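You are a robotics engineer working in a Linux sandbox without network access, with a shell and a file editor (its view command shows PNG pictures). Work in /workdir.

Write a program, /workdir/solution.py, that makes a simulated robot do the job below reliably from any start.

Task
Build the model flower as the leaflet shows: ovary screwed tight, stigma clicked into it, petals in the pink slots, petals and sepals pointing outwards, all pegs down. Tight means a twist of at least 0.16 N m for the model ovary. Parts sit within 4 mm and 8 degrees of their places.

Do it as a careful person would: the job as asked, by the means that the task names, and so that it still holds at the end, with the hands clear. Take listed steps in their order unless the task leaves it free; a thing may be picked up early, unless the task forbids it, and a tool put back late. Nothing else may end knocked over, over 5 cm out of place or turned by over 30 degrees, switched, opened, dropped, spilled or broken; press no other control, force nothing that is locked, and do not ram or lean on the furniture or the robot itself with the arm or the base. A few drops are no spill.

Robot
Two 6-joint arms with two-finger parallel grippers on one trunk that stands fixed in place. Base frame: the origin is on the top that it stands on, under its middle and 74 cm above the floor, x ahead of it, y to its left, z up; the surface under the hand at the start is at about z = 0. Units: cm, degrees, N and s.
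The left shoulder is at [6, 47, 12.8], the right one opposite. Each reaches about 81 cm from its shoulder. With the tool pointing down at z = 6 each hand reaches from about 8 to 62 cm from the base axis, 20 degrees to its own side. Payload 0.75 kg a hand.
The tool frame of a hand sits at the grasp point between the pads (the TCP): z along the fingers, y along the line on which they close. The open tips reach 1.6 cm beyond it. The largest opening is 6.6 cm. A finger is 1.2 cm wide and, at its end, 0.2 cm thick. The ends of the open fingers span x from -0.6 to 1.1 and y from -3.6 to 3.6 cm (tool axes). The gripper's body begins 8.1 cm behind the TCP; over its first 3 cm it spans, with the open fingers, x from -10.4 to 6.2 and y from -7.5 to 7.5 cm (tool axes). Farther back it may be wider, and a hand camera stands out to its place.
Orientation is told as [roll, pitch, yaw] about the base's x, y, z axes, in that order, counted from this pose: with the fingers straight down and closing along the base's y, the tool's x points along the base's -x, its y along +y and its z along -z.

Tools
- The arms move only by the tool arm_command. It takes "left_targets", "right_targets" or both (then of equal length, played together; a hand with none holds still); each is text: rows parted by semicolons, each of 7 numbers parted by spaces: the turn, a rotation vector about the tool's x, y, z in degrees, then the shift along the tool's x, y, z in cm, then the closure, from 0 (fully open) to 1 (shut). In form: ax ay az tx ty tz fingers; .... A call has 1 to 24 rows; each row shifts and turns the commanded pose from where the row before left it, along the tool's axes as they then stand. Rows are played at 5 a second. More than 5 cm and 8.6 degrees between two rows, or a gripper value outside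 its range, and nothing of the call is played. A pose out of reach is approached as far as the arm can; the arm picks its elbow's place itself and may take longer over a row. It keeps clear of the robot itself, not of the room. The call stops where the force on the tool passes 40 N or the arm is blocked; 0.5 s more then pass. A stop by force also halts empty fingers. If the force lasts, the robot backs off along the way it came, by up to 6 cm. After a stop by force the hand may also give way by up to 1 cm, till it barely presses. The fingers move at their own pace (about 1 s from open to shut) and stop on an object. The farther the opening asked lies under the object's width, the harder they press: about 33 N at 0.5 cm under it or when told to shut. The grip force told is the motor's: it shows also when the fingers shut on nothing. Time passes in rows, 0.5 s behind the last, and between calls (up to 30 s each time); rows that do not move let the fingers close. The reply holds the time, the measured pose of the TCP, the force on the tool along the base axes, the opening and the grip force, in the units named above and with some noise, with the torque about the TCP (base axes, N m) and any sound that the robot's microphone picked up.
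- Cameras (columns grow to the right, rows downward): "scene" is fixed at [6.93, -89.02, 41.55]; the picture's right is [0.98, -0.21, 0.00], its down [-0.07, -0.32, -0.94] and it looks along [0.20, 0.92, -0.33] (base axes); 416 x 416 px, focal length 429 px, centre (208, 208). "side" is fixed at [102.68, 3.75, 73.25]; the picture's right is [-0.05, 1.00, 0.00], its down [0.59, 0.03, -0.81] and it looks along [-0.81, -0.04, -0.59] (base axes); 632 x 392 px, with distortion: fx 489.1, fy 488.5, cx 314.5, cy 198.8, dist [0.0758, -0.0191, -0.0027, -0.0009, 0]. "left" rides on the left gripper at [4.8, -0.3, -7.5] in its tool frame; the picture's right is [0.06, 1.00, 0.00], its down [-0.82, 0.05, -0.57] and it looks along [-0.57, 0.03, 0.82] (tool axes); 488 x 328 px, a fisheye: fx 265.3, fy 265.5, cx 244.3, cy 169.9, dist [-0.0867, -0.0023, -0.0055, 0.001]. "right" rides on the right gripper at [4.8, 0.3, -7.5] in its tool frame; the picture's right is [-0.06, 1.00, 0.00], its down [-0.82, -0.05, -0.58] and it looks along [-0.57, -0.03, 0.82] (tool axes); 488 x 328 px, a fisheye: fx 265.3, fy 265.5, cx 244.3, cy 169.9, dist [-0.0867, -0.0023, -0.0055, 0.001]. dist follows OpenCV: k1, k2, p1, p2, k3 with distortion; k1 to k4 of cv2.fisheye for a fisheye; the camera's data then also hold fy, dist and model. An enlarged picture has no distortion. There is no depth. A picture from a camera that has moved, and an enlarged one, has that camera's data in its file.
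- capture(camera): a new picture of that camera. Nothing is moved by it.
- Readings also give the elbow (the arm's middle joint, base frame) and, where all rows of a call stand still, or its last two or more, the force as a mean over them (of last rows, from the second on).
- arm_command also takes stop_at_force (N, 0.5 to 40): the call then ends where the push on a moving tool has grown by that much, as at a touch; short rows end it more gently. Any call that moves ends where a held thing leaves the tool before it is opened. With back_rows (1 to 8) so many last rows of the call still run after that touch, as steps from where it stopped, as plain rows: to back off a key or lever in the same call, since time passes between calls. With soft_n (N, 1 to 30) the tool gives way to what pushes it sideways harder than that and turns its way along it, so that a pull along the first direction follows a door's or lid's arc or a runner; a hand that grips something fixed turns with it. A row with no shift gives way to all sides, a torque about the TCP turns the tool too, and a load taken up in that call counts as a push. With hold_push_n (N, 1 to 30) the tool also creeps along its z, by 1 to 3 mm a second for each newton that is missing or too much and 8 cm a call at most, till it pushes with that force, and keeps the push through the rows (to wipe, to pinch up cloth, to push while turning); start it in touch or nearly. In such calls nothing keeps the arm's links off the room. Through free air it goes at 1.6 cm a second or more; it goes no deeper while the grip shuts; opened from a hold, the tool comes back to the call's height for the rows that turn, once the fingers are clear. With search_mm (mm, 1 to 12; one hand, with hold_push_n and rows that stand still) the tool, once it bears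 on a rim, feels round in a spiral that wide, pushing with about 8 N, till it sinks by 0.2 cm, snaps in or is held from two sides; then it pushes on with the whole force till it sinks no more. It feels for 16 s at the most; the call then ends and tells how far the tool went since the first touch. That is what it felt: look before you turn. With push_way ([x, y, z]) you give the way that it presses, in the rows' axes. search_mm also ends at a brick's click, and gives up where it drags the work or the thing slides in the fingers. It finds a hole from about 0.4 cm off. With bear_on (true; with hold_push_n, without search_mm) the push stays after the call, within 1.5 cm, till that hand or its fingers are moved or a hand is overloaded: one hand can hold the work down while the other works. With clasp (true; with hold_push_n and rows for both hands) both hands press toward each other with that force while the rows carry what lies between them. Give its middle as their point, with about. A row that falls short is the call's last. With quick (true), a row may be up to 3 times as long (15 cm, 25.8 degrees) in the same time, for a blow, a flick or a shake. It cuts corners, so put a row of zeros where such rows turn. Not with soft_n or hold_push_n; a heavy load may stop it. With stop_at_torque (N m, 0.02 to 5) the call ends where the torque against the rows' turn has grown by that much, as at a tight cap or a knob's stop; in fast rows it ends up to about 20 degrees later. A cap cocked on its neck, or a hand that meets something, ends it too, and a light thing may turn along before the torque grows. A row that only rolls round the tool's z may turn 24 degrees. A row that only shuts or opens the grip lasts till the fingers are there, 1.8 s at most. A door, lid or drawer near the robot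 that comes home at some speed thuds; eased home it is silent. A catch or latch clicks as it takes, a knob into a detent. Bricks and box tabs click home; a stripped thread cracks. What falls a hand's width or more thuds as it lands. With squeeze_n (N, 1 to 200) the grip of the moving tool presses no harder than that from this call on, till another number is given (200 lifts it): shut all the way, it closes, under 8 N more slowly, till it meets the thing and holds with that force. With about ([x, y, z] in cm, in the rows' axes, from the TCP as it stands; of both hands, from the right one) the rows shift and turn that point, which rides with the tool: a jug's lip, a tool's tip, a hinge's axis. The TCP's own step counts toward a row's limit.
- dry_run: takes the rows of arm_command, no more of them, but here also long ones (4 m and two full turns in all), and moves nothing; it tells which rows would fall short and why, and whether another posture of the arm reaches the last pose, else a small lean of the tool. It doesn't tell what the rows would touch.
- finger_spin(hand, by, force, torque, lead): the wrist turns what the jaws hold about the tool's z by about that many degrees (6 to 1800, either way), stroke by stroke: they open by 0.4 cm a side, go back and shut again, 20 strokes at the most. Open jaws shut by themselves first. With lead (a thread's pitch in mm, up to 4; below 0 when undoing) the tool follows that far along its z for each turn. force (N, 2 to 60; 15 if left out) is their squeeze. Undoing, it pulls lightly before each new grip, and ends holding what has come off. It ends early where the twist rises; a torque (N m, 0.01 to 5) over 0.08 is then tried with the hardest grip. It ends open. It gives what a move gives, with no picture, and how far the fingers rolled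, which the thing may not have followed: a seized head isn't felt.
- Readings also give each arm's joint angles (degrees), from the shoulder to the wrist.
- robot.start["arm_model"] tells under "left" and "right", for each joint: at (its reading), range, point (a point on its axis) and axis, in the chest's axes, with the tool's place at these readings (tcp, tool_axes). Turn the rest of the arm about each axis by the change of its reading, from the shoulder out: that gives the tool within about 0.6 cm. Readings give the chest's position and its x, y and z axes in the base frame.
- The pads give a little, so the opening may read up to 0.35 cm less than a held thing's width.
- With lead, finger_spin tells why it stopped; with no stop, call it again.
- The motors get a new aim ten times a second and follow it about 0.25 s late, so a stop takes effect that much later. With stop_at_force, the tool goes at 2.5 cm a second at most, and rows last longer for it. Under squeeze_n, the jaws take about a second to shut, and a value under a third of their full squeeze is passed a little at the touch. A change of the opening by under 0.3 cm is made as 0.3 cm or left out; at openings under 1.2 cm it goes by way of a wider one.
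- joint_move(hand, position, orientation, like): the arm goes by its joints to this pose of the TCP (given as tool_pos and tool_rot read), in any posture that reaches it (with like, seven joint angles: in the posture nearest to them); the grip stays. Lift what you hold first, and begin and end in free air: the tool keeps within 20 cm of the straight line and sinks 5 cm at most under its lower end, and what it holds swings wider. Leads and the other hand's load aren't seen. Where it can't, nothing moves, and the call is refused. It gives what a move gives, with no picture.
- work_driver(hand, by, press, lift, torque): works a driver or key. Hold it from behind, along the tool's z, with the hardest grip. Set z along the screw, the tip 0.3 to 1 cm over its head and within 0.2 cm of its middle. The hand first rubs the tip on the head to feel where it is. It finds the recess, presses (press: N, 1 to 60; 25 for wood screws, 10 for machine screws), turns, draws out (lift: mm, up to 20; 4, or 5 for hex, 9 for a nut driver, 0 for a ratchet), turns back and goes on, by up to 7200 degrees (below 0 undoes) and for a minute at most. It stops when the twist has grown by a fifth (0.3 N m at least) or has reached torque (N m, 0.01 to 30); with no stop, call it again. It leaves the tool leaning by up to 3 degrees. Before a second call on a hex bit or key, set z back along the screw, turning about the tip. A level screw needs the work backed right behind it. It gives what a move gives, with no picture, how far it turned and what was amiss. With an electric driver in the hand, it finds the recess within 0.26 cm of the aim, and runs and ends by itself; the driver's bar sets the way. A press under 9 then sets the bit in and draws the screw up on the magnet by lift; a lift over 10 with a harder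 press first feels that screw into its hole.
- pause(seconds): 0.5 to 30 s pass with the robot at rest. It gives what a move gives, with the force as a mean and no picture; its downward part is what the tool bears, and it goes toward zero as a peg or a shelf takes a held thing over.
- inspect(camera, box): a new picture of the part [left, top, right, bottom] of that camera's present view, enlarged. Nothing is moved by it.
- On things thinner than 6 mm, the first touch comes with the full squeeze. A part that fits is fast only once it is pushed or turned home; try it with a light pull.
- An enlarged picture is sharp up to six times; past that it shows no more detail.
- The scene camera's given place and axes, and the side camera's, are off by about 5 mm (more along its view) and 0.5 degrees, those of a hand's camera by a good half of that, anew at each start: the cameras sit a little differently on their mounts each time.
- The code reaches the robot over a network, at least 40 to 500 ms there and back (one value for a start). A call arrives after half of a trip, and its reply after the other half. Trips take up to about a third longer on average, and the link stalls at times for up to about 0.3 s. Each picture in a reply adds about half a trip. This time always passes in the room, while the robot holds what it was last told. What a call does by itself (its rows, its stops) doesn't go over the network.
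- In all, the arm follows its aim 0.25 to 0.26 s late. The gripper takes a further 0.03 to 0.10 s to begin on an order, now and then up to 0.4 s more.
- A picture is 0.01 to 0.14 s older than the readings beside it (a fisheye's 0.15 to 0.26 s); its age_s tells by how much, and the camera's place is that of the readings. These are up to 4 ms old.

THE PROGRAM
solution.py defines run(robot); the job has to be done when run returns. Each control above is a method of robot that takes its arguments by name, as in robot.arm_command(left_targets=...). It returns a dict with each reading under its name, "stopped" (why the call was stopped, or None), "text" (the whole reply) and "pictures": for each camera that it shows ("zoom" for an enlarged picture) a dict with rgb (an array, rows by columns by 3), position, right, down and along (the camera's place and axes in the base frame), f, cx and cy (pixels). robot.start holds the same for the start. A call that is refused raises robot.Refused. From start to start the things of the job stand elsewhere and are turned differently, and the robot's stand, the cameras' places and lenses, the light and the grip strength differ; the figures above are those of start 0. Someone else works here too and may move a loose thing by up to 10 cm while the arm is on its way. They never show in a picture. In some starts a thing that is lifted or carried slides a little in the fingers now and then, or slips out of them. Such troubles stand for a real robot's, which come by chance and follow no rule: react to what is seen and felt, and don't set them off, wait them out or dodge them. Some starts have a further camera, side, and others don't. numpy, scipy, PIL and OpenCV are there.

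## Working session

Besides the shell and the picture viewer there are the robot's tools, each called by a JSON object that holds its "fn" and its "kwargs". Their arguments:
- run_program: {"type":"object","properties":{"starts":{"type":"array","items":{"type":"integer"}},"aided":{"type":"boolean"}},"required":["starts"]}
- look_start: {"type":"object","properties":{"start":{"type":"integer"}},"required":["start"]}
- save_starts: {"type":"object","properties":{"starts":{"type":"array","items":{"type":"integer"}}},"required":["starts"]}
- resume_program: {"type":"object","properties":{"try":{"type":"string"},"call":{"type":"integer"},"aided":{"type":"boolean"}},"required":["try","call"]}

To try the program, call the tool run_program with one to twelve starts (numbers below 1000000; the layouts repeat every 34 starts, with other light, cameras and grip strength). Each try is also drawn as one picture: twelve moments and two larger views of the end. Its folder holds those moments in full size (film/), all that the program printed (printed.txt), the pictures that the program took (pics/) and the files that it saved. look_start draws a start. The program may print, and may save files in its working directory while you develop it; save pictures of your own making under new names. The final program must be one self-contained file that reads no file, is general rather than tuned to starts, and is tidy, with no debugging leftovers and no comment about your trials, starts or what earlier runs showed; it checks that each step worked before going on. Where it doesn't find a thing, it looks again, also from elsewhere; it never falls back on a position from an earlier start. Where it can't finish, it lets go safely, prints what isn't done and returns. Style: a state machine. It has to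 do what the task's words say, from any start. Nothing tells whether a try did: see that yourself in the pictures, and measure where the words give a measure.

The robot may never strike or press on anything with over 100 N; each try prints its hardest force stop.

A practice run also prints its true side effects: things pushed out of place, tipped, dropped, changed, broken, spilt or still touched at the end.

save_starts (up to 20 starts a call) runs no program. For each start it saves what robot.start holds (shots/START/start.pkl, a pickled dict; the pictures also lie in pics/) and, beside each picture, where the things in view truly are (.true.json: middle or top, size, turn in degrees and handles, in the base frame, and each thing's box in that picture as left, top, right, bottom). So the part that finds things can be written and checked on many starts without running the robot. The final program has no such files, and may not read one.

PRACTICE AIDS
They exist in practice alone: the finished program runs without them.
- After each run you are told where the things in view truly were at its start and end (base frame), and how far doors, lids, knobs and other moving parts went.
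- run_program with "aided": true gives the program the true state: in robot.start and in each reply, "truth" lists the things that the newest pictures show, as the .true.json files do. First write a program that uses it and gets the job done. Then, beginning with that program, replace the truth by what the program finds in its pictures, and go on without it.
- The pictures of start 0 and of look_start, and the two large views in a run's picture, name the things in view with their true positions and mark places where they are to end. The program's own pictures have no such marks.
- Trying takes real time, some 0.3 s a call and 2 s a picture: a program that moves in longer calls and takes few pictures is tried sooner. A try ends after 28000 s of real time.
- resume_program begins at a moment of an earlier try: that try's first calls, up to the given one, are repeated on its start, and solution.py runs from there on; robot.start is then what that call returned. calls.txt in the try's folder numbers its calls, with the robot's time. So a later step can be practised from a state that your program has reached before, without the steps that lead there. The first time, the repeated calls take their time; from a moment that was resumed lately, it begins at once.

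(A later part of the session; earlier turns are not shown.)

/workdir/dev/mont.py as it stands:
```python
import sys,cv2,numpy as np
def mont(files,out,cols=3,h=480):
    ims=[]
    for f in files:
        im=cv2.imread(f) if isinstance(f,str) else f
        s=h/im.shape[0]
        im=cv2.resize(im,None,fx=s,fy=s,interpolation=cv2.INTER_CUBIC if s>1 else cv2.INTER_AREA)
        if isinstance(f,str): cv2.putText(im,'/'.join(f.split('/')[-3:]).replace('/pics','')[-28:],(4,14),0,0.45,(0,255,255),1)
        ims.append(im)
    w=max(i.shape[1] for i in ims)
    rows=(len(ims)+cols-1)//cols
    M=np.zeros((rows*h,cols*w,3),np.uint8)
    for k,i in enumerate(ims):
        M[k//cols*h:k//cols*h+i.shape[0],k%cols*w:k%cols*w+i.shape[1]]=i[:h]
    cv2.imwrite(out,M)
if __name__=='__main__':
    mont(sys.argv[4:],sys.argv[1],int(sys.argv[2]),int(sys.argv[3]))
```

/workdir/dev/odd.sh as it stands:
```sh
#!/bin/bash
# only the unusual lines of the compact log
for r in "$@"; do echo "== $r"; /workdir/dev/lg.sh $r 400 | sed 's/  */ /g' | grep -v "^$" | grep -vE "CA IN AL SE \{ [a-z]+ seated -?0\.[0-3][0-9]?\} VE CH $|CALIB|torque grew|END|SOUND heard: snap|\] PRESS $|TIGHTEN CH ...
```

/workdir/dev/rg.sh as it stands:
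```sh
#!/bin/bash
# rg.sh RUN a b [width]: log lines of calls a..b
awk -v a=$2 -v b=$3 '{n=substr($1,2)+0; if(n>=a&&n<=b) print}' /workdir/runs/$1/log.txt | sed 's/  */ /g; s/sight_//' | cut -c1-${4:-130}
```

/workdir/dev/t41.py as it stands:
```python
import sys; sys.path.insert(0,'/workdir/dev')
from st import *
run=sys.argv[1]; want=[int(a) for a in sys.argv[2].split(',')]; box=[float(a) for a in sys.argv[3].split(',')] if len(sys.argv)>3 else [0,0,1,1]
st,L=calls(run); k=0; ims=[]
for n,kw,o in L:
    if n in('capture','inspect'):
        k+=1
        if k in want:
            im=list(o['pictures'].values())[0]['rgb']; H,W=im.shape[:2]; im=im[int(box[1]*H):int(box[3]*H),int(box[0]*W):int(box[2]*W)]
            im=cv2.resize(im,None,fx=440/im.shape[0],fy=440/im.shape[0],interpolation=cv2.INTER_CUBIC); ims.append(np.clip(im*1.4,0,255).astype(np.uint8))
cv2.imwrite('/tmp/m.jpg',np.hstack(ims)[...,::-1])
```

```bash
cd /workdir && cat src/h_job.py
```

```text
# ---------------------------------------------------------------- the job

# Views of the flower: how far the hand leans out, swings aside and is spun.
DISC_VIEWS = [(0, 0, 0), (10, 22, -70), (35, -10, -135), (20, -22, -30), (5, -20, 70), (30, 20, 135)]
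# Views of one side of the table: the tool's x, y and z, and its heading.
TABLE_VIEWS = [(14, 22, 26, 0), (14, 22, 26, 40), (34, 40, 26, 80), (29, 46, 22, 120), (39, 10, 26, 180)]
# Where a foot is aimed after it has missed its seat so many times, along the hand's x and y.
NUDGES = [(0, 0), (0.1, 0), (-0.12, 0), (0, 0.12), (0, -0.12), (0.22, 0)]
HOVER = 0.6  # how high a foot hangs over its seat while it is aimed
TIGHT = 0.16  # N m


def viewpoint(arm, target, lean, swing, spin, distance=25):
    """Joint angles from which the hand's camera looks at a point, or None."""
    sight = apply(arm.mount, distance * unit([0, -0.3, 1]))
    for more in range(0, 40, 8):
        R = (rot_z(azimuth(target - arm.chain.shoulder)) @ rot([swing * arm.side, 0, 0]) @ rot_y(-lean - more)
             @ rot_z(spin * arm.side) @ FINGERS_DOWN)
        q = arm.solve(pose(R, target - R @ sight))
        if q is not None:
            return q
    return None


class Job:
    """A state machine: each state is a method that returns the next one, or None at the end."""

    def __init__(self, robot):
        self.robot = robot
        self.arms = [Arm(robot, hand) for hand in HANDS]
        self.scene = Scene(self.arms)
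        self.arm, self.parked = self.arms[1], set()
        self.plan = self.held = None
        self.calibrated = self.tight = self.clicked = self.inspected = False
        self.drags = [0.09]
        self.visits, self.abandoned = collections.Counter(), set()

    def run(self):
        state = self.calibrate
        while state is not None:
            state = self.step(state)

    def step(self, state):
        """Runs one state. A stopped move, a refused call or any other fault leads to recovery."""
        self.visits[state.__name__] += 1
        try:
            return state()
        except Exception as trouble:
            print("interrupted:", repr(trouble))
            print("" if isinstance(trouble, Stopped) else "FAULT " + _tb.format_exc())  # DEV
            return self.recover if self.visits["recover"] < 30 else self.finish

    # Getting about

    def travel(self, goal, arm=None):
        arm = arm or self.arm
        if goal is None:
            raise Stopped("out of reach")
        arm.regain_aim()
        load = apply(self.held, self.plan.part.kind.coarse) if self.is_loaded(arm) else np.zeros((0, 3))
        self.parked.discard(arm)
        arm.follow(Room(self.scene).route(arm, goal, load), 7.0 if self.is_loaded(arm) else 9.0)

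    def park(self, arm):
        if arm not in self.parked:
            self.travel(arm.chain.inverse(pose(FINGERS_DOWN, [24, arm.side * 44, 27])), arm)
            self.parked.add(arm)

    def arms_in_turn(self):
        return sorted(self.arms, key=lambda arm: arm is not self.arm)

    def use(self, arm):
        """Makes this the working arm; the other one gets out of its way."""
        self.park(self.arms[1 - self.arms.index(arm)])
        self.arm = arm

    def is_loaded(self, arm):
        return self.held is not None and arm is self.plan.pick.arm

    def holding(self):
        width = self.plan.pick.grasp.width
        return max(0.15, width - 0.6) < self.arm.opening < width + 0.35

    def let_go(self, width, back=5.0):
        """Opens the fingers round something of this width and draws the hand back."""
        arm = self.arm
        arm.grip(max(arm.opening, width) + 2 * RELEASE)
        self.held = None
        away = within_reach(arm, arm.tool @ shift(-back * EZ))
        arm.follow([arm.backed(1.5), arm.backed(back) if away is None else away], 3.0)

    # Looking

    def held_shape(self):
        """The held part's shape; a soft part is as much thinner as the fingers' opening tells."""
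        shape, share = self.plan.part.kind.shape, (self.arm.opening + 0.08) / self.plan.pick.grasp.width
        return shape.squashed(self.held[1, :3], share) if 0.5 < share < 0.93 else shape

    def with_load(self, view):
        view.blockers = fingers_at(self.arm.tool, self.arm.opening)
        if self.is_loaded(self.arm):
            view.blockers.append((self.held_shape(), self.arm.tool @ self.held))
        return view

    def search_stand(self, view):
        """Fit of the disc wherever a view shows it, or None."""
        scene = self.scene
        yaws = range(0, 72, 6) if scene.stand is None else azimuth(scene.stand[:3, 0]) + np.arange(-36, 36, 6)
        looks = Looks([MARKS, DISC], ["green", "yellow", "pink"], [EZ], yaws, 0.5, True, scene.flower())
        space = grid(np.arange(10, 54, 1.0), np.arange(-22, 23, 1.0), [DISC_LEVEL])
        finds = Search(looks, [view], []).finds(space, looks.usual, 4)
        return next((fit for fit in finds if fit.trust(*MARKS.tints) > 0.6), None)

    def find_stand(self):
        """Looks for the stand from several places above the table, with an empty hand."""
        self.use(next(arm for arm in self.arms_in_turn() if not self.is_loaded(arm)))
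        for x, y, spin in ((30, 0, 0), (30, -10, 60), (30, 10, -60), (38, 0, -120), (22, 0, 0)):
            q = viewpoint(self.arm, np.array([x, y, self.scene.top()]), 5, 0, spin, 28)
            if q is not None:
                self.travel(q)
                fit = self.search_stand(self.arm.look())
                if fit:
                    self.scene.stand = fit.pose
                    return True
        return False

    def sight_stand(self, view, reach):
        """Corrects the stand's pose by a view; tells whether that shows it."""
        scene = self.scene
        doubt = reach, reach, 0.2, 0.5, 0.5, 3 * reach
        fit = Fit([MARKS, DISC], scene.stand, [view], reach, doubt, riders=scene.flower())
        if fit.trust(*MARKS.tints) < 0.45:
            fit = self.search_stand(view)
        if fit:
            scene.stand = fit.pose
        return fit is not None

    def view_flower(self, pad=2.5):
        points = apply(self.scene.stand, DISC.vertices)
        if self.is_loaded(self.arm):
            points = np.vstack([points, apply(self.arm.tool @ self.held, self.plan.part.kind.coarse)])
        return self.with_load(self.arm.zoom(points, pad))

    def watch_flower(self):
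        """A view of the flower: from here, or else from where the stand is found."""
        for _ in range(3):
            view = self.view_flower()
            if self.sight_stand(view, 0.7):
                return view
            self.find_stand()
        raise Stopped("the stand is not to be seen")

    def sight_part(self, part):
        """The pose of a loose part from a close view, or None if it is not about where it was."""
        kind, others = part.kind, self.scene.things(part)
        view = self.arm.zoom(apply(part.pose, kind.coarse), 1.5)
        fit = Fit([kind.shape], part.pose, [view], 0.7, (0.4, 0.4, 0.4, 6, 6, 6), others)
        if fit.quality < 0.8:
            other = self.scene.search(kind, [view], part).fit_at(apply(part.pose, kind.looks.anchor), kind.looks.usual)
            other = Fit([kind.shape], other.pose, [view], 0.7, others=others)
            fit = other if other.merit > fit.merit + 0.1 else fit
        return fit.pose if fit.quality > 0.65 else None

    def sight_held(self, view, reach):
        """Corrects the pose of the held part, which may have slid; tells whether the view shows it down to its foot."""
        tool, shape, held = self.arm.tool, self.held_shape(), self.held
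        flower = [(fitted, self.scene.stand @ T) for fitted, T in self.scene.flower()]
        view.blockers = fingers_at(tool, self.arm.opening)

        def fit_from(guess, reach):
            fit = Fit([shape], tool @ guess, [view], reach, np.array([0.5, 0.15, 0.5, 3, 10, 3]) * reach, flower,
                      pivot=inv(guess) @ shift(PAD), lenience=0.25)
            return fit, fit.trust(shape.tints[0])

        best, trust = fit_from(held, reach)
        for x, z, angle in itertools.product((0, 0.6, -0.6), (0, 0.6), (0, 14, -14, 32, -32)):
            if trust > 0.75 or best.quality > 0.9:
                break
            fit, other = fit_from(shift(PAD) @ twist([x, 0, z, 0, angle, 0]) @ shift(-PAD) @ held, 0.5)
            if other > max(trust, 0.6) + 0.12:
                best, trust = fit, other
        if trust > 0.6:
            self.held = inv(tool) @ best.pose
        self.with_load(view)
        return trust > 0.6

    def sight_fitted(self, part, views):
        """Whether the views show a fitted part in its seat; None if they hardly show that place."""
        place = self.scene.stand @ part.pose
        fit = Fit([part.kind.shape], place, views, 0.5, (0.3, 0.3, 0.5, 6, 6, 6), self.scene.things(part), play=0.03)
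        return None if fit.seen < 0.15 else bool(fit.quality > 0.55 and part.kind.sits(fit.pose, place))

    def take_stock(self, views, side):
        """Brings the scene up to date with the views of one side of the table."""
        scene = self.scene
        if scene.leaflet is None:
            scene.leaflet = find_leaflet(views)
        space = grid(np.arange(10, 52, 1.0), side * np.arange(12, 52, 1.0), [BOARD_LEVEL])
        others = [(shape, T) for shape, T in scene.things() if shape is not BOARD]
        for fit in itertools.islice(Search(BOARD_LOOKS, views, others).finds(space, BOARD_LOOKS.usual), 1):
            scene.boards = [board for board in scene.boards if side * board[1, 3] < 0]
            scene.boards.append(pose(rot_z(azimuth(fit.pose[:3, 0])), [*fit.pose[:2, 3], BOARD_LEVEL]))
        for part in [part for part in scene.loose if side * part.centre[1] > 0]:
            fit = Fit([part.kind.shape], part.pose, views, 0.5, others=scene.things(part), play=0.25)
            if fit.seen > 0.25 and fit.quality < 0.45:
                scene.loose.remove(part)
        for kind in KINDS.values():
            levels = [0.8, 1.8, 2.8, 3.8] + ([kind.looks.anchor[2] + BOARD_LEVEL] if kind.is_round else [])
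            self.search_for(kind, views, grid(np.arange(-8, 56, 0.6), side * np.arange(-9, 64, 0.6), levels))

    def search_for(self, kind, views, space):
        scene = self.scene
        if scene.missing(kind):
            finds = scene.search(kind, views).finds(space, kind.looks.usual)
            for fit in itertools.islice(finds, scene.missing(kind)):
                scene.adopt(kind, fit.pose)

    # States: getting to know the scene

    def calibrate(self):
        """Finds the stand and learns from views of it where the hands and their cameras truly are."""
        scene, sightings, misfit = self.scene, [], 0
        scene.stand = None
        for arm in self.arms:
            arm.offsets, arm.mount = np.zeros(6), MOUNTS[arm.hand]
        for arm in self.arms[::-1]:
            self.use(arm)
            if scene.stand is None and not self.find_stand():
                break
            for way in DISC_VIEWS:
                q = viewpoint(arm, scene.stand[:3, 3], *way)
                if q is not None:
                    self.travel(q)
                    view = self.view_flower()
                    fit = self.search_stand(view)
                    if fit:
                        fit = Fit([MARKS, DISC], fit.pose, [view], 0.1, (3, 3, 3, 30, 30, 30))
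                        sightings.append((arm, arm.read, inv(view.place) @ fit.pose))
                        scene.stand, misfit = calibrate(self.arms, sightings)
            if sum(sighting[0] is arm for sighting in sightings) < 4 or misfit > 2.5:
                break
        else:
            self.calibrated = True
            return self.survey
        return self.calibrate if self.visits["calibrate"] < 5 else self.finish

    def survey(self):
        """Looks over the table for the boards, the leaflet and the parts whose places aren't known."""
        scene, rounds = self.scene, self.visits["survey"] - 1
        wanted = [kind for kind in KINDS.values() if kind not in self.abandoned]
        for arm in self.arms_in_turn():
            if any(scene.missing(kind) for kind in wanted):
                self.use(arm)
                views = []
                for x, y, z, yaw in TABLE_VIEWS:
                    yaw += (0, 25, -20, 45, 12, -35)[rounds % 6]
                    q = within_reach(arm, pose(rot_z(-arm.side * yaw) @ rot_y(15) @ FINGERS_DOWN, [x, arm.side * y, z]))
                    if q is not None:
                        self.travel(q)
                        if arm.opening < 6:
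                            arm.grip(6.6)
                        views.append(arm.look())
                self.take_stock(views, arm.side)
        return self.inspect if rounds and any(scene.missing(kind) for kind in wanted) else self.choose

    def inspect(self):
        """Looks at the flower from several sides. Parts that don't sit right count as loose again."""
        scene, views = self.scene, []
        self.use(min(self.arms, key=lambda arm: np.linalg.norm(scene.stand[:3, 3] - arm.chain.shoulder)))
        for way in DISC_VIEWS[:3] + DISC_VIEWS[4:]:
            q = viewpoint(self.arm, scene.stand[:3, 3] + 2 * EZ, *way, 28)
            if q is not None:
                self.travel(q)
                if self.arm.opening < 6:
                    self.arm.grip(6.6)
                views.append((self.watch_flower(), scene.stand))
        for view, stand in views:
            view.place = scene.stand @ inv(stand) @ view.place
        views = [view for view, _ in views]
        scene.fitted = [part for part in scene.fitted if self.sight_fitted(part, views) is not False]
        around = np.arange(-14, 14.1, 0.6)
        for kind in KINDS.values():
            self.search_for(kind, views, scene.stand[:3, 3] + grid(around, around, np.arange(0.6, 9, 1.1)))
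        self.inspected = True
        return self.choose

    def choose(self):
        """Plans the next move of the first step of the leaflet that isn't done."""
        scene = self.scene
        if self.visits["choose"] > 120:
            return self.finish
        for kind in KINDS.values():
            if kind in self.abandoned:
                continue
            if scene.free_seats(kind):
                self.plan = Planner(scene, kind).choose() if any(part.kind is kind for part in scene.loose) else None
                if self.plan is not None and self.plan.part.moves < 8:
                    return self.fetch
                self.visits[kind] += 1
                if self.visits[kind] < 5:
                    scene.loose = [part for part in scene.loose if part.kind is not kind]
                    return self.survey
                self.abandoned |= {kind, KINDS["stigma"]} if kind.name == "ovary" else {kind}
            elif kind.name == "ovary" and not self.tight and self.visits["screw"] < 40:
                return self.screw
            elif kind.name == "stigma" and not self.clicked and self.visits["press"] < 4:
< truncated lines 309-323 >
... None:
            scene.loose.remove(part)
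            self.visits["vanished"] += 1
            return self.survey if self.visits["vanished"] < 12 else self.choose
        part.pose = scene.settled(kind, seen)
        moves = moves_at(kind, part.pose, [Move(0, arm, grasp)], True)
        moves = [move for move in moves if (np.array(gap(move.tool, pick.tool)) < (1.5, 14)).all()]
        move = plan_reach(Room(scene, part), sorted(moves, key=lambda move: gap(move.tool, pick.tool)[1])[:1])
        if move.cost > pick.cost + 5:
            return self.choose
        ideal = shift(seen[:3, 3] - part.pose[:3, 3]) @ move.tool
        tool = pick.tool = off_table(ideal, grasp.width + 2 * SLACK)
        part.failures.append(pick)  # until the part is in hand
        arm.grip(grasp.width + 2 * SLACK)
        arm.line(tool @ shift([0, 0, -2.0]))
        arm.trim(tool @ shift([0, 0, -2.0]), PAD, (0.25, 0.5, 2.5), 2)
        arm.line(tool, 1.5)
        arm.trim(tool, PAD, (0.16, 0.16, 2.0), 3)
        error = untwist(shift(-PAD) @ inv(arm.tool) @ ideal @ shift(PAD)) * [1, 0, 1, 0, 1, 0]
        arm.grip(0, squeeze_n=kind.squeeze)
        if not self.holding():
            self.let_go(grasp.width)
            return self.choose
        part.failures.pop()
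        self.held = shift(PAD) @ twist(error) @ shift(-PAD) @ inv(grasp.tool)
        self.inspected = False
        scene.loose.remove(part)
        arm.line(shift(3 * EZ) @ arm.tool, 1.5)
        return self.carry

    def carry(self):
        """Makes sure of the held part and decides where it goes."""
        arm, plan, kind = self.arm, self.plan, self.plan.part.kind
        if not self.holding():
            return self.lost
        self.sight_held(arm.zoom(apply(arm.tool @ self.held, kind.coarse), 1.0), 0.5)
        return self.lay_down if plan.seat is None else self.insert

    def lost(self):
        """The part has left the hand, or hangs in it by the wrong end and is set free where it came from."""
        print("lost a", self.plan.part.kind.name)
        self.arm.grip(0)
        if self.arm.opening > 0.15:
            self.travel(within_reach(self.arm, shift(2.5 * EZ) @ self.plan.pick.tool))
            self.let_go(self.plan.pick.grasp.width)
        self.held = None
        return self.survey

    def resting_tool(self):
        """The tool's pose for laying the held part down: at the planned spot, at another, or where it came from."""
        scene, pick, part = self.scene, self.plan.pick, self.plan.part
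        hold = Move(0, self.arm, Grasp(inv(self.held), pick.grasp.width))

        def spots():
            yield self.plan.spot
            planner = Planner(scene, part.kind)
            yield planner.relay(part, [hold], planner.prospects()).spot
            yield pick.tool @ inv(pick.grasp.tool)

        self.plan.approaches += 1
        for spot in spots() if self.plan.approaches < 3 else []:
            move = Move() if spot is None else plan_reach(Room(scene), moves_at(part.kind, spot, [hold]))
            if move.cost < NEVER:
                return move.tool
        return shift(0.8 * EZ) @ pick.tool

    def lay_down(self):
        """Lays the held part on the table."""
        scene, arm, part = self.scene, self.arm, self.plan.part
        kind, tool = part.kind, self.resting_tool()
        self.travel(within_reach(arm, shift(3 * EZ) @ tool))
        if not self.holding():
            return self.lost
        arm.line(shift(0.3 * EZ) @ tool, 1.5)
        arm.trim(shift(-0.1 * EZ) @ tool, apply(self.held, kind.shape.centre), (0.6, 0.15, 3.0), 2)
        part.pose = scene.settled(kind, arm.tool @ self.held)
        self.let_go(self.plan.pick.grasp.width)
        scene.loose.append(part)
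        return self.choose

    def seat_move(self):
        """The move that fits the held part: into the planned seat if that is about as good as any, else the best."""
        room, kind = Room(self.scene), self.plan.part.kind
        grasp = Grasp(inv(self.held), self.plan.pick.grasp.width)
        options = [(plan_seat(room, kind, seat, self.arm, grasp), seat) for seat in self.scene.free_seats(kind)]
        move, self.plan.seat = min(options, key=lambda option: option[0].cost - 8 * (option[1] is self.plan.seat))
        return move

    def above(self, q):
        """Joint angles that lift the held part from where it is at q to above the flower."""
        lowest = apply(self.arm.chain.forward(q) @ self.held, self.plan.part.kind.coarse)[:, 2].min()
        return self.arm.lifted(q, self.scene.top() + 1.8 - lowest)

    def has_shifted(self, stand, held):
        """Whether the stand or the held part is too far from this pose for the planned move."""
        return ((np.array(gap(stand, self.scene.stand)) > (1.2, 8)).any()
                or (self.plan.part.kind.apart(held, self.held) > (0.6, 7)).any())

    def insert(self):
        """Takes the held part over the flower, and checks where that stands and how the part is held."""
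        scene, plan, arm = self.scene, self.plan, self.plan.pick.arm
        self.use(arm)
        move, stand, held = self.seat_move(), scene.stand, self.held
        plan.approaches += 1
        if move.cost >= NEVER or plan.misses >= len(NUDGES) or plan.approaches > 12:
            return self.give_back
        hover, held_seen, stand_seen = self.above(arm.solve(move.tool)), False, False
        for swing in (0, 7, -7):
            self.travel(hover + swing * WAIST)
            if not self.holding():
                return self.lost
            view = self.view_flower()
            held_seen |= self.sight_held(view, 0.25)
            stand_seen |= self.sight_stand(view, 0.7)
            if held_seen and stand_seen:
                break
        if not (held_seen and (stand_seen or self.find_stand())):
            return self.give_back
        if self.has_shifted(stand, held):
            return self.insert
        if not stand_seen:
            self.use(arm)
            self.travel(hover)
        plan.place = scene.stand @ inv(stand) @ move.tool @ held
        return self.align

    def give_back(self):
        """The part can't be fitted as it is held, so it is laid down to be taken anew."""
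        self.use(self.plan.pick.arm)
        self.plan.part.failures.append(self.plan.pick)
        self.plan.seat, self.plan.spot, self.plan.approaches = None, None, 0
        return self.lay_down

    def entry(self):
        """Joint angles with the held part's foot just above its seat.

        From there the shoulder alone takes the part straight down, without jerks from other joints.
        Near full stretch the part leans a little within the play of its seat, so that the elbow stays bent.
        """
        arm, kind = self.arm, self.plan.part.kind
        place = self.scene.stand @ self.plan.seat
        if kind.is_round:
            place = frame(place[:3, 2], self.plan.place[:3, 0], place[:3, 3])
        tool, (ahead, aside) = place @ inv(self.held), NUDGES[self.plan.misses]
        nudge = ahead * np.cross(EZ, tool[:3, 1]) + aside * tool[:3, 1]
        foot = apply(place, kind.foot)
        axis = np.cross(unit((foot - arm.chain.shoulder) * [1, 1, 0]), EZ)
        target = foot + nudge + 0.7 * kind.depth * EZ
        for lean in np.arange(0, 3.1, 0.25):
            middle = arm.chain.inverse(pose(rot(lean * axis), target) @ shift(-foot) @ tool)
            if arm.bend(middle) > 35:
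                break
        if arm.bend(middle) < 22:
            raise Stopped("out of reach")
        return arm.lifted(middle, 0.3 * kind.depth + HOVER)

    def align(self):
        """Brings the part's foot right over its seat by what the hand's camera sees."""
        scene, arm, kind = self.scene, self.arm, self.plan.part.kind
        stand, held, entry = scene.stand, self.held, self.entry()
        arm.follow([self.above(entry), arm.lifted(entry, 0.4)], 3.0)
        for _ in range(4):
            if not self.holding():
                return self.lost
            points = np.vstack([apply(scene.stand, MARKS.vertices), apply(arm.tool @ self.held, kind.coarse)])
            view = arm.zoom(points, 1.2)
            self.sight_held(view, 0.25)
            self.sight_stand(view, 0.3)
            if self.has_shifted(stand, held):
                return self.withdraw
            goal, foot = arm.chain.forward(self.entry()), apply(self.held, kind.foot)
            away = np.linalg.norm(arm.miss(arm.joints, goal, foot)[:2])
            if arm.trim(goal, foot, (0.08, 0.3, 1.8)) and away < 0.5:
                break
        return self.seat

    def withdraw(self):
        """Lifts the held part clear of the flower, for a new approach."""
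        self.arm.follow([self.above(self.arm.joints)], 2.0, False)
        return self.insert

    def seat(self):
        """Lowers the part and bears on it lightly. It is in its seat if it stops at the seat's depth."""
        scene, arm, part, kind = self.scene, self.arm, self.plan.part, self.plan.part.kind

        def height():
            return apply(inv(scene.stand) @ arm.tool @ self.held, kind.foot)[2] - apply(self.plan.seat, kind.foot)[2]

        arm.heard = ""
        arm.lower(height() + 0.45)
        if height() < kind.depth - 0.3:
            arm.push(3)
            arm.relax()
        print(kind.name, "seated", round(height(), 2))  # DEV
        if not -0.45 < height() < 0.7:
            self.plan.misses += 1
            return self.withdraw
        part.pose = self.plan.seat
        scene.fitted.append(part)
        self.tight &= kind.name != "ovary"
        self.clicked &= kind.name != "stigma"
        self.let_go(self.plan.pick.grasp.width)
        return self.verify

    def verify(self):
        """Looks whether the part that was just let go sits right; in doubt, the whole flower is looked over."""
        return self.choose if self.sight_fitted(self.plan.part, [self.watch_flower()]) else self.inspect

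    # States: making the ovary and the stigma fast

    def regrip(self, part, height, opening, squeeze, share=0.0):
        """Takes a new grip, from above, on a part in the middle of the flower.

        The grip is taken at a share of the way round the part. Gives the rest of that way, or None without a grip;
        it runs a little lower, so that the hand follows a thread and doesn't lift the stand.
        """
        self.arm.grip(max(opening, self.arm.opening))
        view = self.watch_flower()
        if not self.inspected and self.sight_fitted(part, [view]) is False:
            return None
        self.inspected = False
        arm, path = plan_stroke(self.arms_in_turn(), self.scene.stand[:3, 3] + height * EZ)
        path = path[int(share * len(path)):]
        tool = arm.chain.forward(path[0])
        self.use(arm)
        arm.set_opening(opening)
        if gap(arm.tool, tool)[0] > 1.5:
            self.travel(within_reach(arm, shift(5 * EZ) @ tool))
            arm.line(tool, 2.0)
        else:
            self.travel(path[0])
        arm.trim(tool, PAD[2] * EZ, (0.1, 0.25, 1.5), 4)
        arm.grip(0, squeeze_n=squeeze)
        return [arm.lifted(q, -0.35) for q in path[1:]] if arm.opening > 0.5 else None

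    def screw(self):
        """Turns the ovary by one stroke, in a grip so light that it slips before the stand would turn."""
        path = self.regrip(self.scene.fitted_one("ovary"), 1.55, 5.8, 12)
        if path is None or self.visits["screw"] >= 40:
            self.let_go(3.6)
            return self.inspect
        try:
            self.arm.follow(path, 9.0 if len(path) > 100 else 5.0, False, 0, stop_at_torque=0.1)
        except Stopped:
            return self.tighten
        if self.arm.torque > np.median(self.drags) + 0.12:
            return self.tighten
        self.drags.append(self.arm.torque)
        return self.screw

    def tighten(self):
        """Turns the ovary in small steps and a firm grip until the twist, friction aside, is well over TIGHT."""
        twists = []
        for q in (self.regrip(self.scene.fitted_one("ovary"), 1.55, 5.8, 22) or [])[:12]:
            self.arm.follow([q], 3.0, False, 0)
            twists.append(self.arm.torque - np.median(self.drags))
            print("twist", round(twists[-1], 2), np.round(self.drags, 2))  # DEV
            if twists[-1] > 2 * TIGHT or sum(twist > 1.25 * TIGHT for twist in twists) == 4:
                self.tight = True
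                self.let_go(3.6)
                return self.choose
        return self.screw

    def press(self):
        """Pushes the stigma down, with the fingertips over its collar, until it clicks or bears a light pull."""
        stigma = self.scene.fitted_one("stigma")
        self.clicked = "snap" in self.arm.heard or "click" in self.arm.heard
        if self.clicked:
            return self.choose
        if self.regrip(stigma, 6.2, 3.2, 200, 0.5) is None:
            self.let_go(1.8)
            return self.inspect
        arm = self.arm
        for _ in range(16):
            arm.push(2)
            self.clicked = "snap" in arm.heard or "click" in arm.heard
            print("push", arm.bearing, (arm.tool[:3, 3] - self.scene.stand[:3, 3]).round(2), arm.opening)  # DEV
            if self.clicked or arm.bearing > 36:
                break
        arm.relax()
        if not self.clicked:
            level = arm.tool[2, 3]
            arm.lower(-0.7)
            self.clicked = arm.tool[2, 3] < level + 0.3
            arm.lower(0.7)
        self.let_go(2.0, 6.5)
        return self.choose

    # States: trouble and the end

    def recover(self):
        """Gets the hand free after an interrupted move."""
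        arm = min(self.arms_in_turn(), key=lambda arm: arm.sure)
        if not self.is_loaded(arm):
            arm.grip(arm.opening + 1.2)
        if arm.read[2] > 20:
            start = arm.joints if self.is_loaded(arm) else arm.backed(1.5)
            arm.follow([start, arm.lifted(start, 4)], 2.0, free=False)
        arm.regain_aim()
        if not self.calibrated:
            return self.calibrate
        if self.held is None:
            return self.choose
        self.use(self.plan.pick.arm)
        self.plan.misses += 1
        return self.carry

    def finish(self):
        """Lets go of whatever is still held, moves the hands clear and tells what isn't done."""
        chores = [self.lay_down] if self.held is not None else []
        for chore in chores + [lambda arm=arm: self.park(arm) for arm in self.arms_in_turn()]:
            try:
                chore()
            except Exception as trouble:
                print("interrupted:", repr(trouble))
        undone = [f"{len(self.scene.free_seats(kind))} {kind.name} not fitted"
                  for kind in KINDS.values() if self.scene.free_seats(kind)]
        undone += ["ovary not tight"] * (not self.tight) + ["stigma not clicked in"] * (not self.clicked)
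        print("not done: " + ", ".join(undone) if undone else "the flower is built")
        return None


def run(robot):
    Job(robot).run()
```

```bash
cd /workdir && sed -n 300,328p src/h_job.py && dev/odd.sh 040_start193 | head -60; python3 dev/t41.py 040_start193 68,69,70,72,76,78
```

```text
                    return self.fetch
                self.visits[kind] += 1
                if self.visits[kind] < 5:
                    scene.loose = [part for part in scene.loose if part.kind is not kind]
                    return self.survey
                self.abandoned |= {kind, KINDS["stigma"]} if kind.name == "ovary" else {kind}
            elif kind.name == "ovary" and not self.tight and self.visits["screw"] < 40:
                return self.screw
            elif kind.name == "stigma" and not self.clicked and self.visits["press"] < 4:
                return self.press
        return self.finish if self.inspected or self.visits["inspect"] > 12 else self.inspect

    # States: moving a part

    def fetch(self):
        """Looks at the chosen part from close by, and takes it."""
        scene, part, pick = self.scene, self.plan.part, self.plan.pick
        arm, grasp, kind = pick.arm, pick.grasp, part.kind
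        part.moves += 1
        self.use(arm)
        arm.set_opening(grasp.wide)
        self.travel(arm.solve(pick.tool @ STANDOFF))
        seen = self.sight_part(part)
        if seen is None:
            scene.loose.remove(part)
            self.visits["vanished"] += 1
            return self.survey if self.visits["vanished"] < 12 else self.choose
        part.pose = scene.settled(kind, seen)
        moves = moves_at(kind, part.pose, [Move(0, arm, grasp)], True)
== 040_start193
[30 41] SURVEY { cpu 24.21} { missing {'stamen': 1} boards 2 leaflet True} CH 
[51 75] FETCH ovary [40.5 15.9 3.9] [ 1. 0. -0.] left 0/75 7.03 RELAY CA LA CH 
[65 113] FETCH ovary [27.6 8. 1.8] [ 1. -0. -0.] right 0/50 1.88 CA IN AL SE { ovary seated 0.41} VE CH SC SC SC SC 
[247 382] FETCH petal [27.6 19.4 2.8] [-0.1 0. 1. ] left 0/30 2.29 CA IN AL SE { petal seated 1.52} WI IN AL SE { petal seated 1.54} WI IN AL SE { petal seated 1.51} WI IN AL SE { petal seated 1.53} WI IN AL WI IN 
[300 443] GIVE_BACK LA 
[301 448] SOUND heard: thud 
[301 448] STOPPED stopped in row 15 (left hand): the held thing left the tool; the commanded pose is now the measured one { interrupted: Stopped('stopped in row 15 (left hand): the held thing left the tool; the commanded pose is n
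[301 448] RECOVER CA 
[303 450] LOST { lost a petal} 
[304 451] SURVEY { cpu 5.56} { missing {} boards 2 leaflet True} CH 
[327 482] FETCH petal [44.6 27.1 1.4] [-0.3 0. 1. ] left 0/30 2.45 CA IN IN 
[338 506] GIVE_BACK LA 
[339 510] SOUND heard: thud 
[339 510] STOPPED stopped in row 14 (left hand): the held thing left the tool; the commanded pose is now the measured one { interrupted: Stopped('stopped in row 14 (left hand): the held thing left the tool; the commanded pose is n
[339 510] RECOVER CA 
[341 513] LOST { lost a petal} 
[342 514] SURVEY { missing {} boards 2 leaflet True} CH 
[440 647] FETCH stigma [ 36.4 -32. 3.7] [0. 0. 1.] right 0/10 0.09 CA IN AL SE { stigma seated 1.4} WI IN AL SE { stigma seated 0.33} VE CH 
[468 680] PRESS { push 8.5 [-0.02 -0.07 7.18] 0.98} { push 4.1 [-0.01 -0.05 7.18] 0.95} { push 6.5 [-0.01 -0.05 7.17] 0.95} { push 11.9 [-0. -0.04 7.16] 0.95} { push 13.7 [0.01 0.04 7.15] 0.95} { push 15.9 [0.06 0.08 7.01] 0.9} { 
[595 839] INSPECT { fitted ({'sepal': 5, 'petal': 5, 'stamen': 5, 'ovary': 1, 'stigma': 1}) loose []} CH 
[606 854] FINISH { the flower is built} { fitted ({'sepal': 5, 'petal': 5, 'stamen': 5, 'ovary': 1, 'stigma': 1}) loose []} 
```

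View /tmp/m.jpg

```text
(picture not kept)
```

```bash
cd /workdir && dev/rg.sh 040_start193 247 303 190 | head -90; ls runs/040_start193/ | grep -E 'o0(6[6-9]|7[0-9]|8[0-9]|9[0-5])' | tr '\n' ' '
```

```text
[247 382] stand True pic 65 q 0.89 t 0.85 seen 0.62 n1 [ 0.01 0.03 0.01 0.28 -0.29 0.2 ]
[247 382] fitted petal True pic 65 q 0.75 t 0.75 seen 0.37 n1 [-0.07 0.01 0.12 -0.6 2.42 0.09]
[247 382] CHOOSE
[247 382] FETCH petal [27.6 19.4 2.8] [-0.1 0. 1. ] left 0/30 2.29 
[249 386] part pic 66 q 0.96 t 0.96 seen 0.91 n1 [-0.07 -0. -0.02 -0.53 0.65 -0.53]
[251 389] trim 0 True [ 0.03 -0.07 0.07 0.21 -0.09 -0.24] -> [ 0.03 -0.07 0.07 0.21 -0.09 -0.24]
[252 390] trim 0 True [-0.02 0.05 0.06 0.05 -0.02 -0.02] -> [-0.02 0.05 0.06 0.05 -0.02 -0.02]
[254 394] opening 1.04
[254 394] CARRY
[255 394] held True pic 67 q 0.97 t 0.97 seen 0.47 n1 [ 0. 0.03 -0.02 -0.19 -0.88 0.24]
[255 394] INSERT
[257 396] held True pic 68 q 0.78 t 0.78 seen 0.43 n1 [ 0.02 0. -0.04 -0.07 -0. 0.05]
[257 396] stand True pic 68 q 0.98 t 0.98 seen 0.19 n1 [ 0.01 0.05 -0.05 -0.13 0.16 -0.14]
[257 396] ALIGN
[259 398] held True pic 69 q 0.77 t 0.77 seen 0.45 n31 [-0.59 -0. 0.44 -0.08 31.66 -0.04]
[259 398] stand True pic 69 q 0.92 t 0.92 seen 0.13 n1 [-0. 0.03 -0.01 -0.05 0.15 -0.04]
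[261 400] trim 2 True [ 0.02 -0.11 -0.52 -0.11 -0.28 -0.08] -> [ 0.06 -0.01 -0.02 -0.36 -0.72 -0.07]
[261 400] SEAT
[262 402] petal seated 1.52
[262 402] WITHDRAW
[263 404] INSERT
[265 406] held True pic 70 q 0.95 t 0.95 seen 0.45 n1 [-0. 0.01 -0.02 -0.01 -0.24 0.09]
[265 406] stand True pic 70 q 0.97 t 0.97 seen 0.15 n1 [ 0.03 -0.06 -0.01 0.12 0.03 -0.02]
[265 406] ALIGN
[267 407] held True pic 71 q 0.78 t 0.78 seen 0.45 n1 [ 0.01 -0.01 -0.03 0.05 0.35 -0.01]
[267 407] stand True pic 71 q 0.96 t 0.96 seen 0.10 n1 [-0.02 0.03 0.03 -0.06 -0.01 -0.01]
[271 411] trim 4 True [-0.1 0.07 -0.59 0.04 -0.08 0.18] -> [-0.03 0.01 -0.14 -0.34 -0.56 -0.06]
[271 411] SEAT
[272 413] petal seated 1.54
[272 413] WITHDRAW
[273 415] INSERT
[275 416] held True pic 72 q 0.95 t 0.95 seen 0.45 n1 [ 0.01 0.01 0. -0.02 -0.25 0.03]
[275 416] stand True pic 72 q 0.91 t 0.91 seen 0.17 n1 [ 0.01 0.01 -0.03 0.12 -0.04 0.02]
[275 416] ALIGN
[277 418] held True pic 73 q 0.74 t 0.74 seen 0.47 n31 [ 0.05 -0.01 -0.08 0.09 0.66 0.07]
[277 418] stand True pic 73 q 0.91 t 0.91 seen 0.12 n1 [-0.03 0.01 0.05 -0.07 0.01 0.03]
[278 420] trim 1 True [-0.01 -0.01 -0.59 0.12 0.26 0.17] -> [ 0.01 -0.08 0.14 -0.46 -0.22 -0.08]
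[278 420] SEAT
[279 421] petal seated 1.51
[279 421] WITHDRAW
[280 423] INSERT
[282 424] held True pic 74 q 0.95 t 0.95 seen 0.45 n1 [-0.02 0.01 0. -0.05 -0.25 0.04]
[282 424] stand True pic 74 q 0.93 t 0.93 seen 0.15 n1 [ 0.02 -0.03 -0.03 0.07 0.07 -0.04]
[282 424] ALIGN
[284 426] held True pic 75 q 0.76 t 0.76 seen 0.48 n31 [ 0. -0.03 -0.02 -0.16 0.27 0.17]
[284 426] stand True pic 75 q 0.92 t 0.92 seen 0.13 n1 [-0.03 0.02 0. -0.13 -0.07 -0.07]
[286 429] trim 2 True [ 0.05 0.11 -0.86 0.88 0.09 0.01] -> [ 0.02 0.04 -0. 0.05 0.01 0.18]
[286 429] SEAT
[287 431] petal seated 1.53
[287 431] WITHDRAW
[288 433] INSERT
[290 434] held True pic 76 q 0.95 t 0.95 seen 0.45 n1 [ 0.01 0.01 -0.01 0.03 -0.22 0.09]
[290 434] stand True pic 76 q 1.00 t 1.00 seen 0.15 n1 [ 0.02 -0.02 -0.01 0.09 0.07 0.05]
[290 434] ALIGN
[292 436] held True pic 77 q 0.81 t 0.81 seen 0.41 n1 [-0.03 -0. -0.01 0.09 0.58 0.04]
[292 436] stand True pic 77 q 0.94 t 0.94 seen 0.12 n1 [ 0.02 0.02 0.02 -0.15 0.05 -0.08]
[298 441] trim 6 False [ 0.07 0.16 -0.17 -0.02 -0.41 0.14] -> [-0.07 0.11 0.06 -0.54 -0.11 -0.02]
[299 441] held True pic 78 q 0.83 t 0.83 seen 0.37 n5 [ 0.11 -0.02 -0. -0.18 31.3 0.3 ]
[299 441] stand True pic 78 q 0.91 t 0.91 seen 0.12 n1 [ 0.01 -0.03 0.03 -0.02 -0. -0. ]
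[299 441] WITHDRAW
[300 443] INSERT
[300 443] GIVE_BACK
[300 443] LAY_DOWN
[301 448] SOUND heard: thud
[301 448] STOPPED stopped in row 15 (left hand): the held thing left the tool; the commanded pose is now the measured one
[301 448] interrupted: Stopped('stopped in row 15 (left hand): the held thing left the tool; the commanded pose is now the measured one')
[301 448] 
[301 448] RECOVER
[303 450] CARRY
[303 450] LOST
[303 450] lost a petal
o066_part.jpg o067_held.jpg o068_held.jpg o068_stand.jpg o069_held.jpg o069_stand.jpg o070_held.jpg o070_stand.jpg o071_held.jpg o071_stand.jpg o072_held.jpg o072_stand.jpg o073_held.jpg o073_stand.jpg o074_held.jpg o074_stand.jpg o075_held.jpg o075_stand.jpg o076_held.jpg o076_stand.jpg o077_held.jpg o077_stand.jpg o078_held.jpg o078_stand.jpg o089_part.jpg o090_held.jpg o091_held.jpg o091_stand.jpg 
```

```bash
cd /workdir && R=runs/040_start193; python3 dev/mont.py /tmp/m.jpg 3 520 $R/o067_held.jpg $R/o068_held.jpg $R/o069_held.jpg $R/o070_held.jpg $R/o071_held.jpg $R/o078_held.jpg; cat src/c_parts.py
```

```text
# ---------------------------------------------------------------- the things of the job

BLOCK = square_rings([(0, 0.8, 0.7), (1.8, 0.8, 0.7), (2.0, 0.6, 0.5)])
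PEG = square_rings([(-1.35, 0.38, 0.23), (-1.18, 0.5, 0.35), (0.1, 0.5, 0.35)])
SEPAL_BLADE = blade_rings([
    (0.6, 0.35, 0.63, 0.06), (1.2, 0.36, 1.06, 0.19), (1.9, 0.39, 1.38, 0.32), (2.6, 0.44, 1.54, 0.40),
    (3.3, 0.49, 1.51, 0.38), (4.0, 0.55, 1.30, 0.28), (4.7, 0.62, 0.93, 0.14), (5.3, 0.68, 0.53, 0.04),
    (5.86, 0.74, 0.13, 0)], 0.3)
PETAL_BLADE = blade_rings([
    (0.6, 1.05, 0.61, 0), (1.5, 1.23, 1.42, 0.07), (2.5, 1.53, 2.09, 0.19), (3.5, 1.91, 2.64, 0.32),
    (4.5, 2.35, 3.02, 0.41), (5.4, 2.75, 3.14, 0.43), (6.3, 3.12, 2.90, 0.36), (7.0, 3.35, 2.32, 0.23),
    (7.6, 3.5, 1.39, 0.09), (8.0, 3.56, 0.72, 0.01), (8.48, 3.59, 0.04, 0)], 0.3)
SEPAL = Shape([(BLOCK, "leaf"), (PEG, "leaf"), (SEPAL_BLADE, "leaf")])
PETAL = Shape([(BLOCK, "pink"), (PEG, "pink"), (PETAL_BLADE, "pink")])
OVARY = Shape([(round_rings([(0, 1.8), (2.1, 1.8), (2.89, 1.31), (2.9, 0.86), (4.3, 0.86)]), "lime")])
STIGMA = Shape([
    (round_rings([(-1.15, 0.17), (-1.03, 0.255), (0, 0.255), (0, 0.75), (0.05, 0.75), (0.88, 0.43), (3.5, 0.43)], 14),
     "lime"),
    (round_rings([(3.48, 0.54), (3.76, 0.91), (4.69, 0.91), (4.97, 0.66)], 14), "orange")])
STAMEN = Shape([
    (round_rings([(-1.35, 0.15), (-1.2, 0.25), (0, 0.25), (0, 0.51), (0.39, 0.51), (0.96, 0.3), (5.42, 0.3)], 14),
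     "cream"),
    (round_rings([(5.4, 0.43), (5.61, 0.65), (7.13, 0.65), (7.38, 0.42)], 14), "yellow")])

DISC_LEVEL = 11.2
BOARD_LEVEL = 1.8
SPOKES = [turn([0, 0, 72 * k]) for k in range(5)]
STAMEN_SEATS = [spoke @ shift([3.35, 0, 0]) for spoke in SPOKES]
SEPAL_SEATS = [spoke @ shift([5.7, 0, 0]) for spoke in SPOKES]
PETAL_SEATS = [spoke @ turn([0, 0, 36]) @ shift([5.075, 0, 0]) for spoke in SPOKES]
MARKS = Shape([(apply(seat, round_rings([(0, 0.7), (0.004, 0.7)], 14)), "yellow") for seat in STAMEN_SEATS]
              + [(apply(seat, square_rings([(0, 0.97, 0.817), (0.004, 0.97, 0.817)])), "pink")
                 for seat in PETAL_SEATS])
DISC = Shape([(round_rings([(-2, 7.1), (0, 7.1)], 48), "green")])
FOOT = Shape([(round_rings([(-DISC_LEVEL, 7.5), (-9, 7.5), (-9, 1.2), (-2, 1.2)], 24), "green")])
BOARD = Shape([(square_rings([(-BOARD_LEVEL, 11.5, 13), (0, 11.5, 13)]), "wood")])
LEAFLET_TILT = turn([0, 31, 0])
LEAFLET = Shape([([apply(LEAFLET_TILT, [(0, y, 0), (0.3, y, 0), (0.3, y, 29.7), (0, y, 29.7)])
                   for y in np.linspace(-21.1, 21.1, 8)], "paper")])

# Cross sections of a finger in the tool's axes: z, least x, most x, inner y and outer y, from half the opening.
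FINGER = np.array([(-8.1, -2.5, 2.9, 0.8, 2.6), (-7.0, -2.5, 2.9, 0.8, 2.6), (-5.6, -2.66, 2.9, 0.79, 2.6),
                   (-4.2, -2.36, 1.97, 0.61, 2.64), (-1.5, -1.33, 1.42, 0.31, 1.51), (1.6, -0.15, 0.85, 0, 0.13)])
FINGERS = {side: Shape([([[(x1, side * yi, z), (x0, side * yi, z), (x0, side * yo, z), (x1, side * yo, z)]
                          for z, x0, x1, yi, yo in FINGER[1:]], "dark")]) for side in (1, -1)}
TIP = np.array([0.35, 0, 1.6])
# Boxes round the rail, the camera, the housing and the wrist: least x, most x, half y, least z, most z.
HAND_BOXES = np.array([(-2.8, 2.9, 7.5, -11.2, -8.1), (2.5, 6.4, 1.5, -11, -7.0), (-11.5, -2.5, 3.7, -15.5, -8.1),
                       (-3.8, 3.8, 4.0, -25, -11)])


def fingers_at(tool, opening):
    return [(shape, tool @ shift([0, side * opening / 2, 0])) for side, shape in FINGERS.items()]
```

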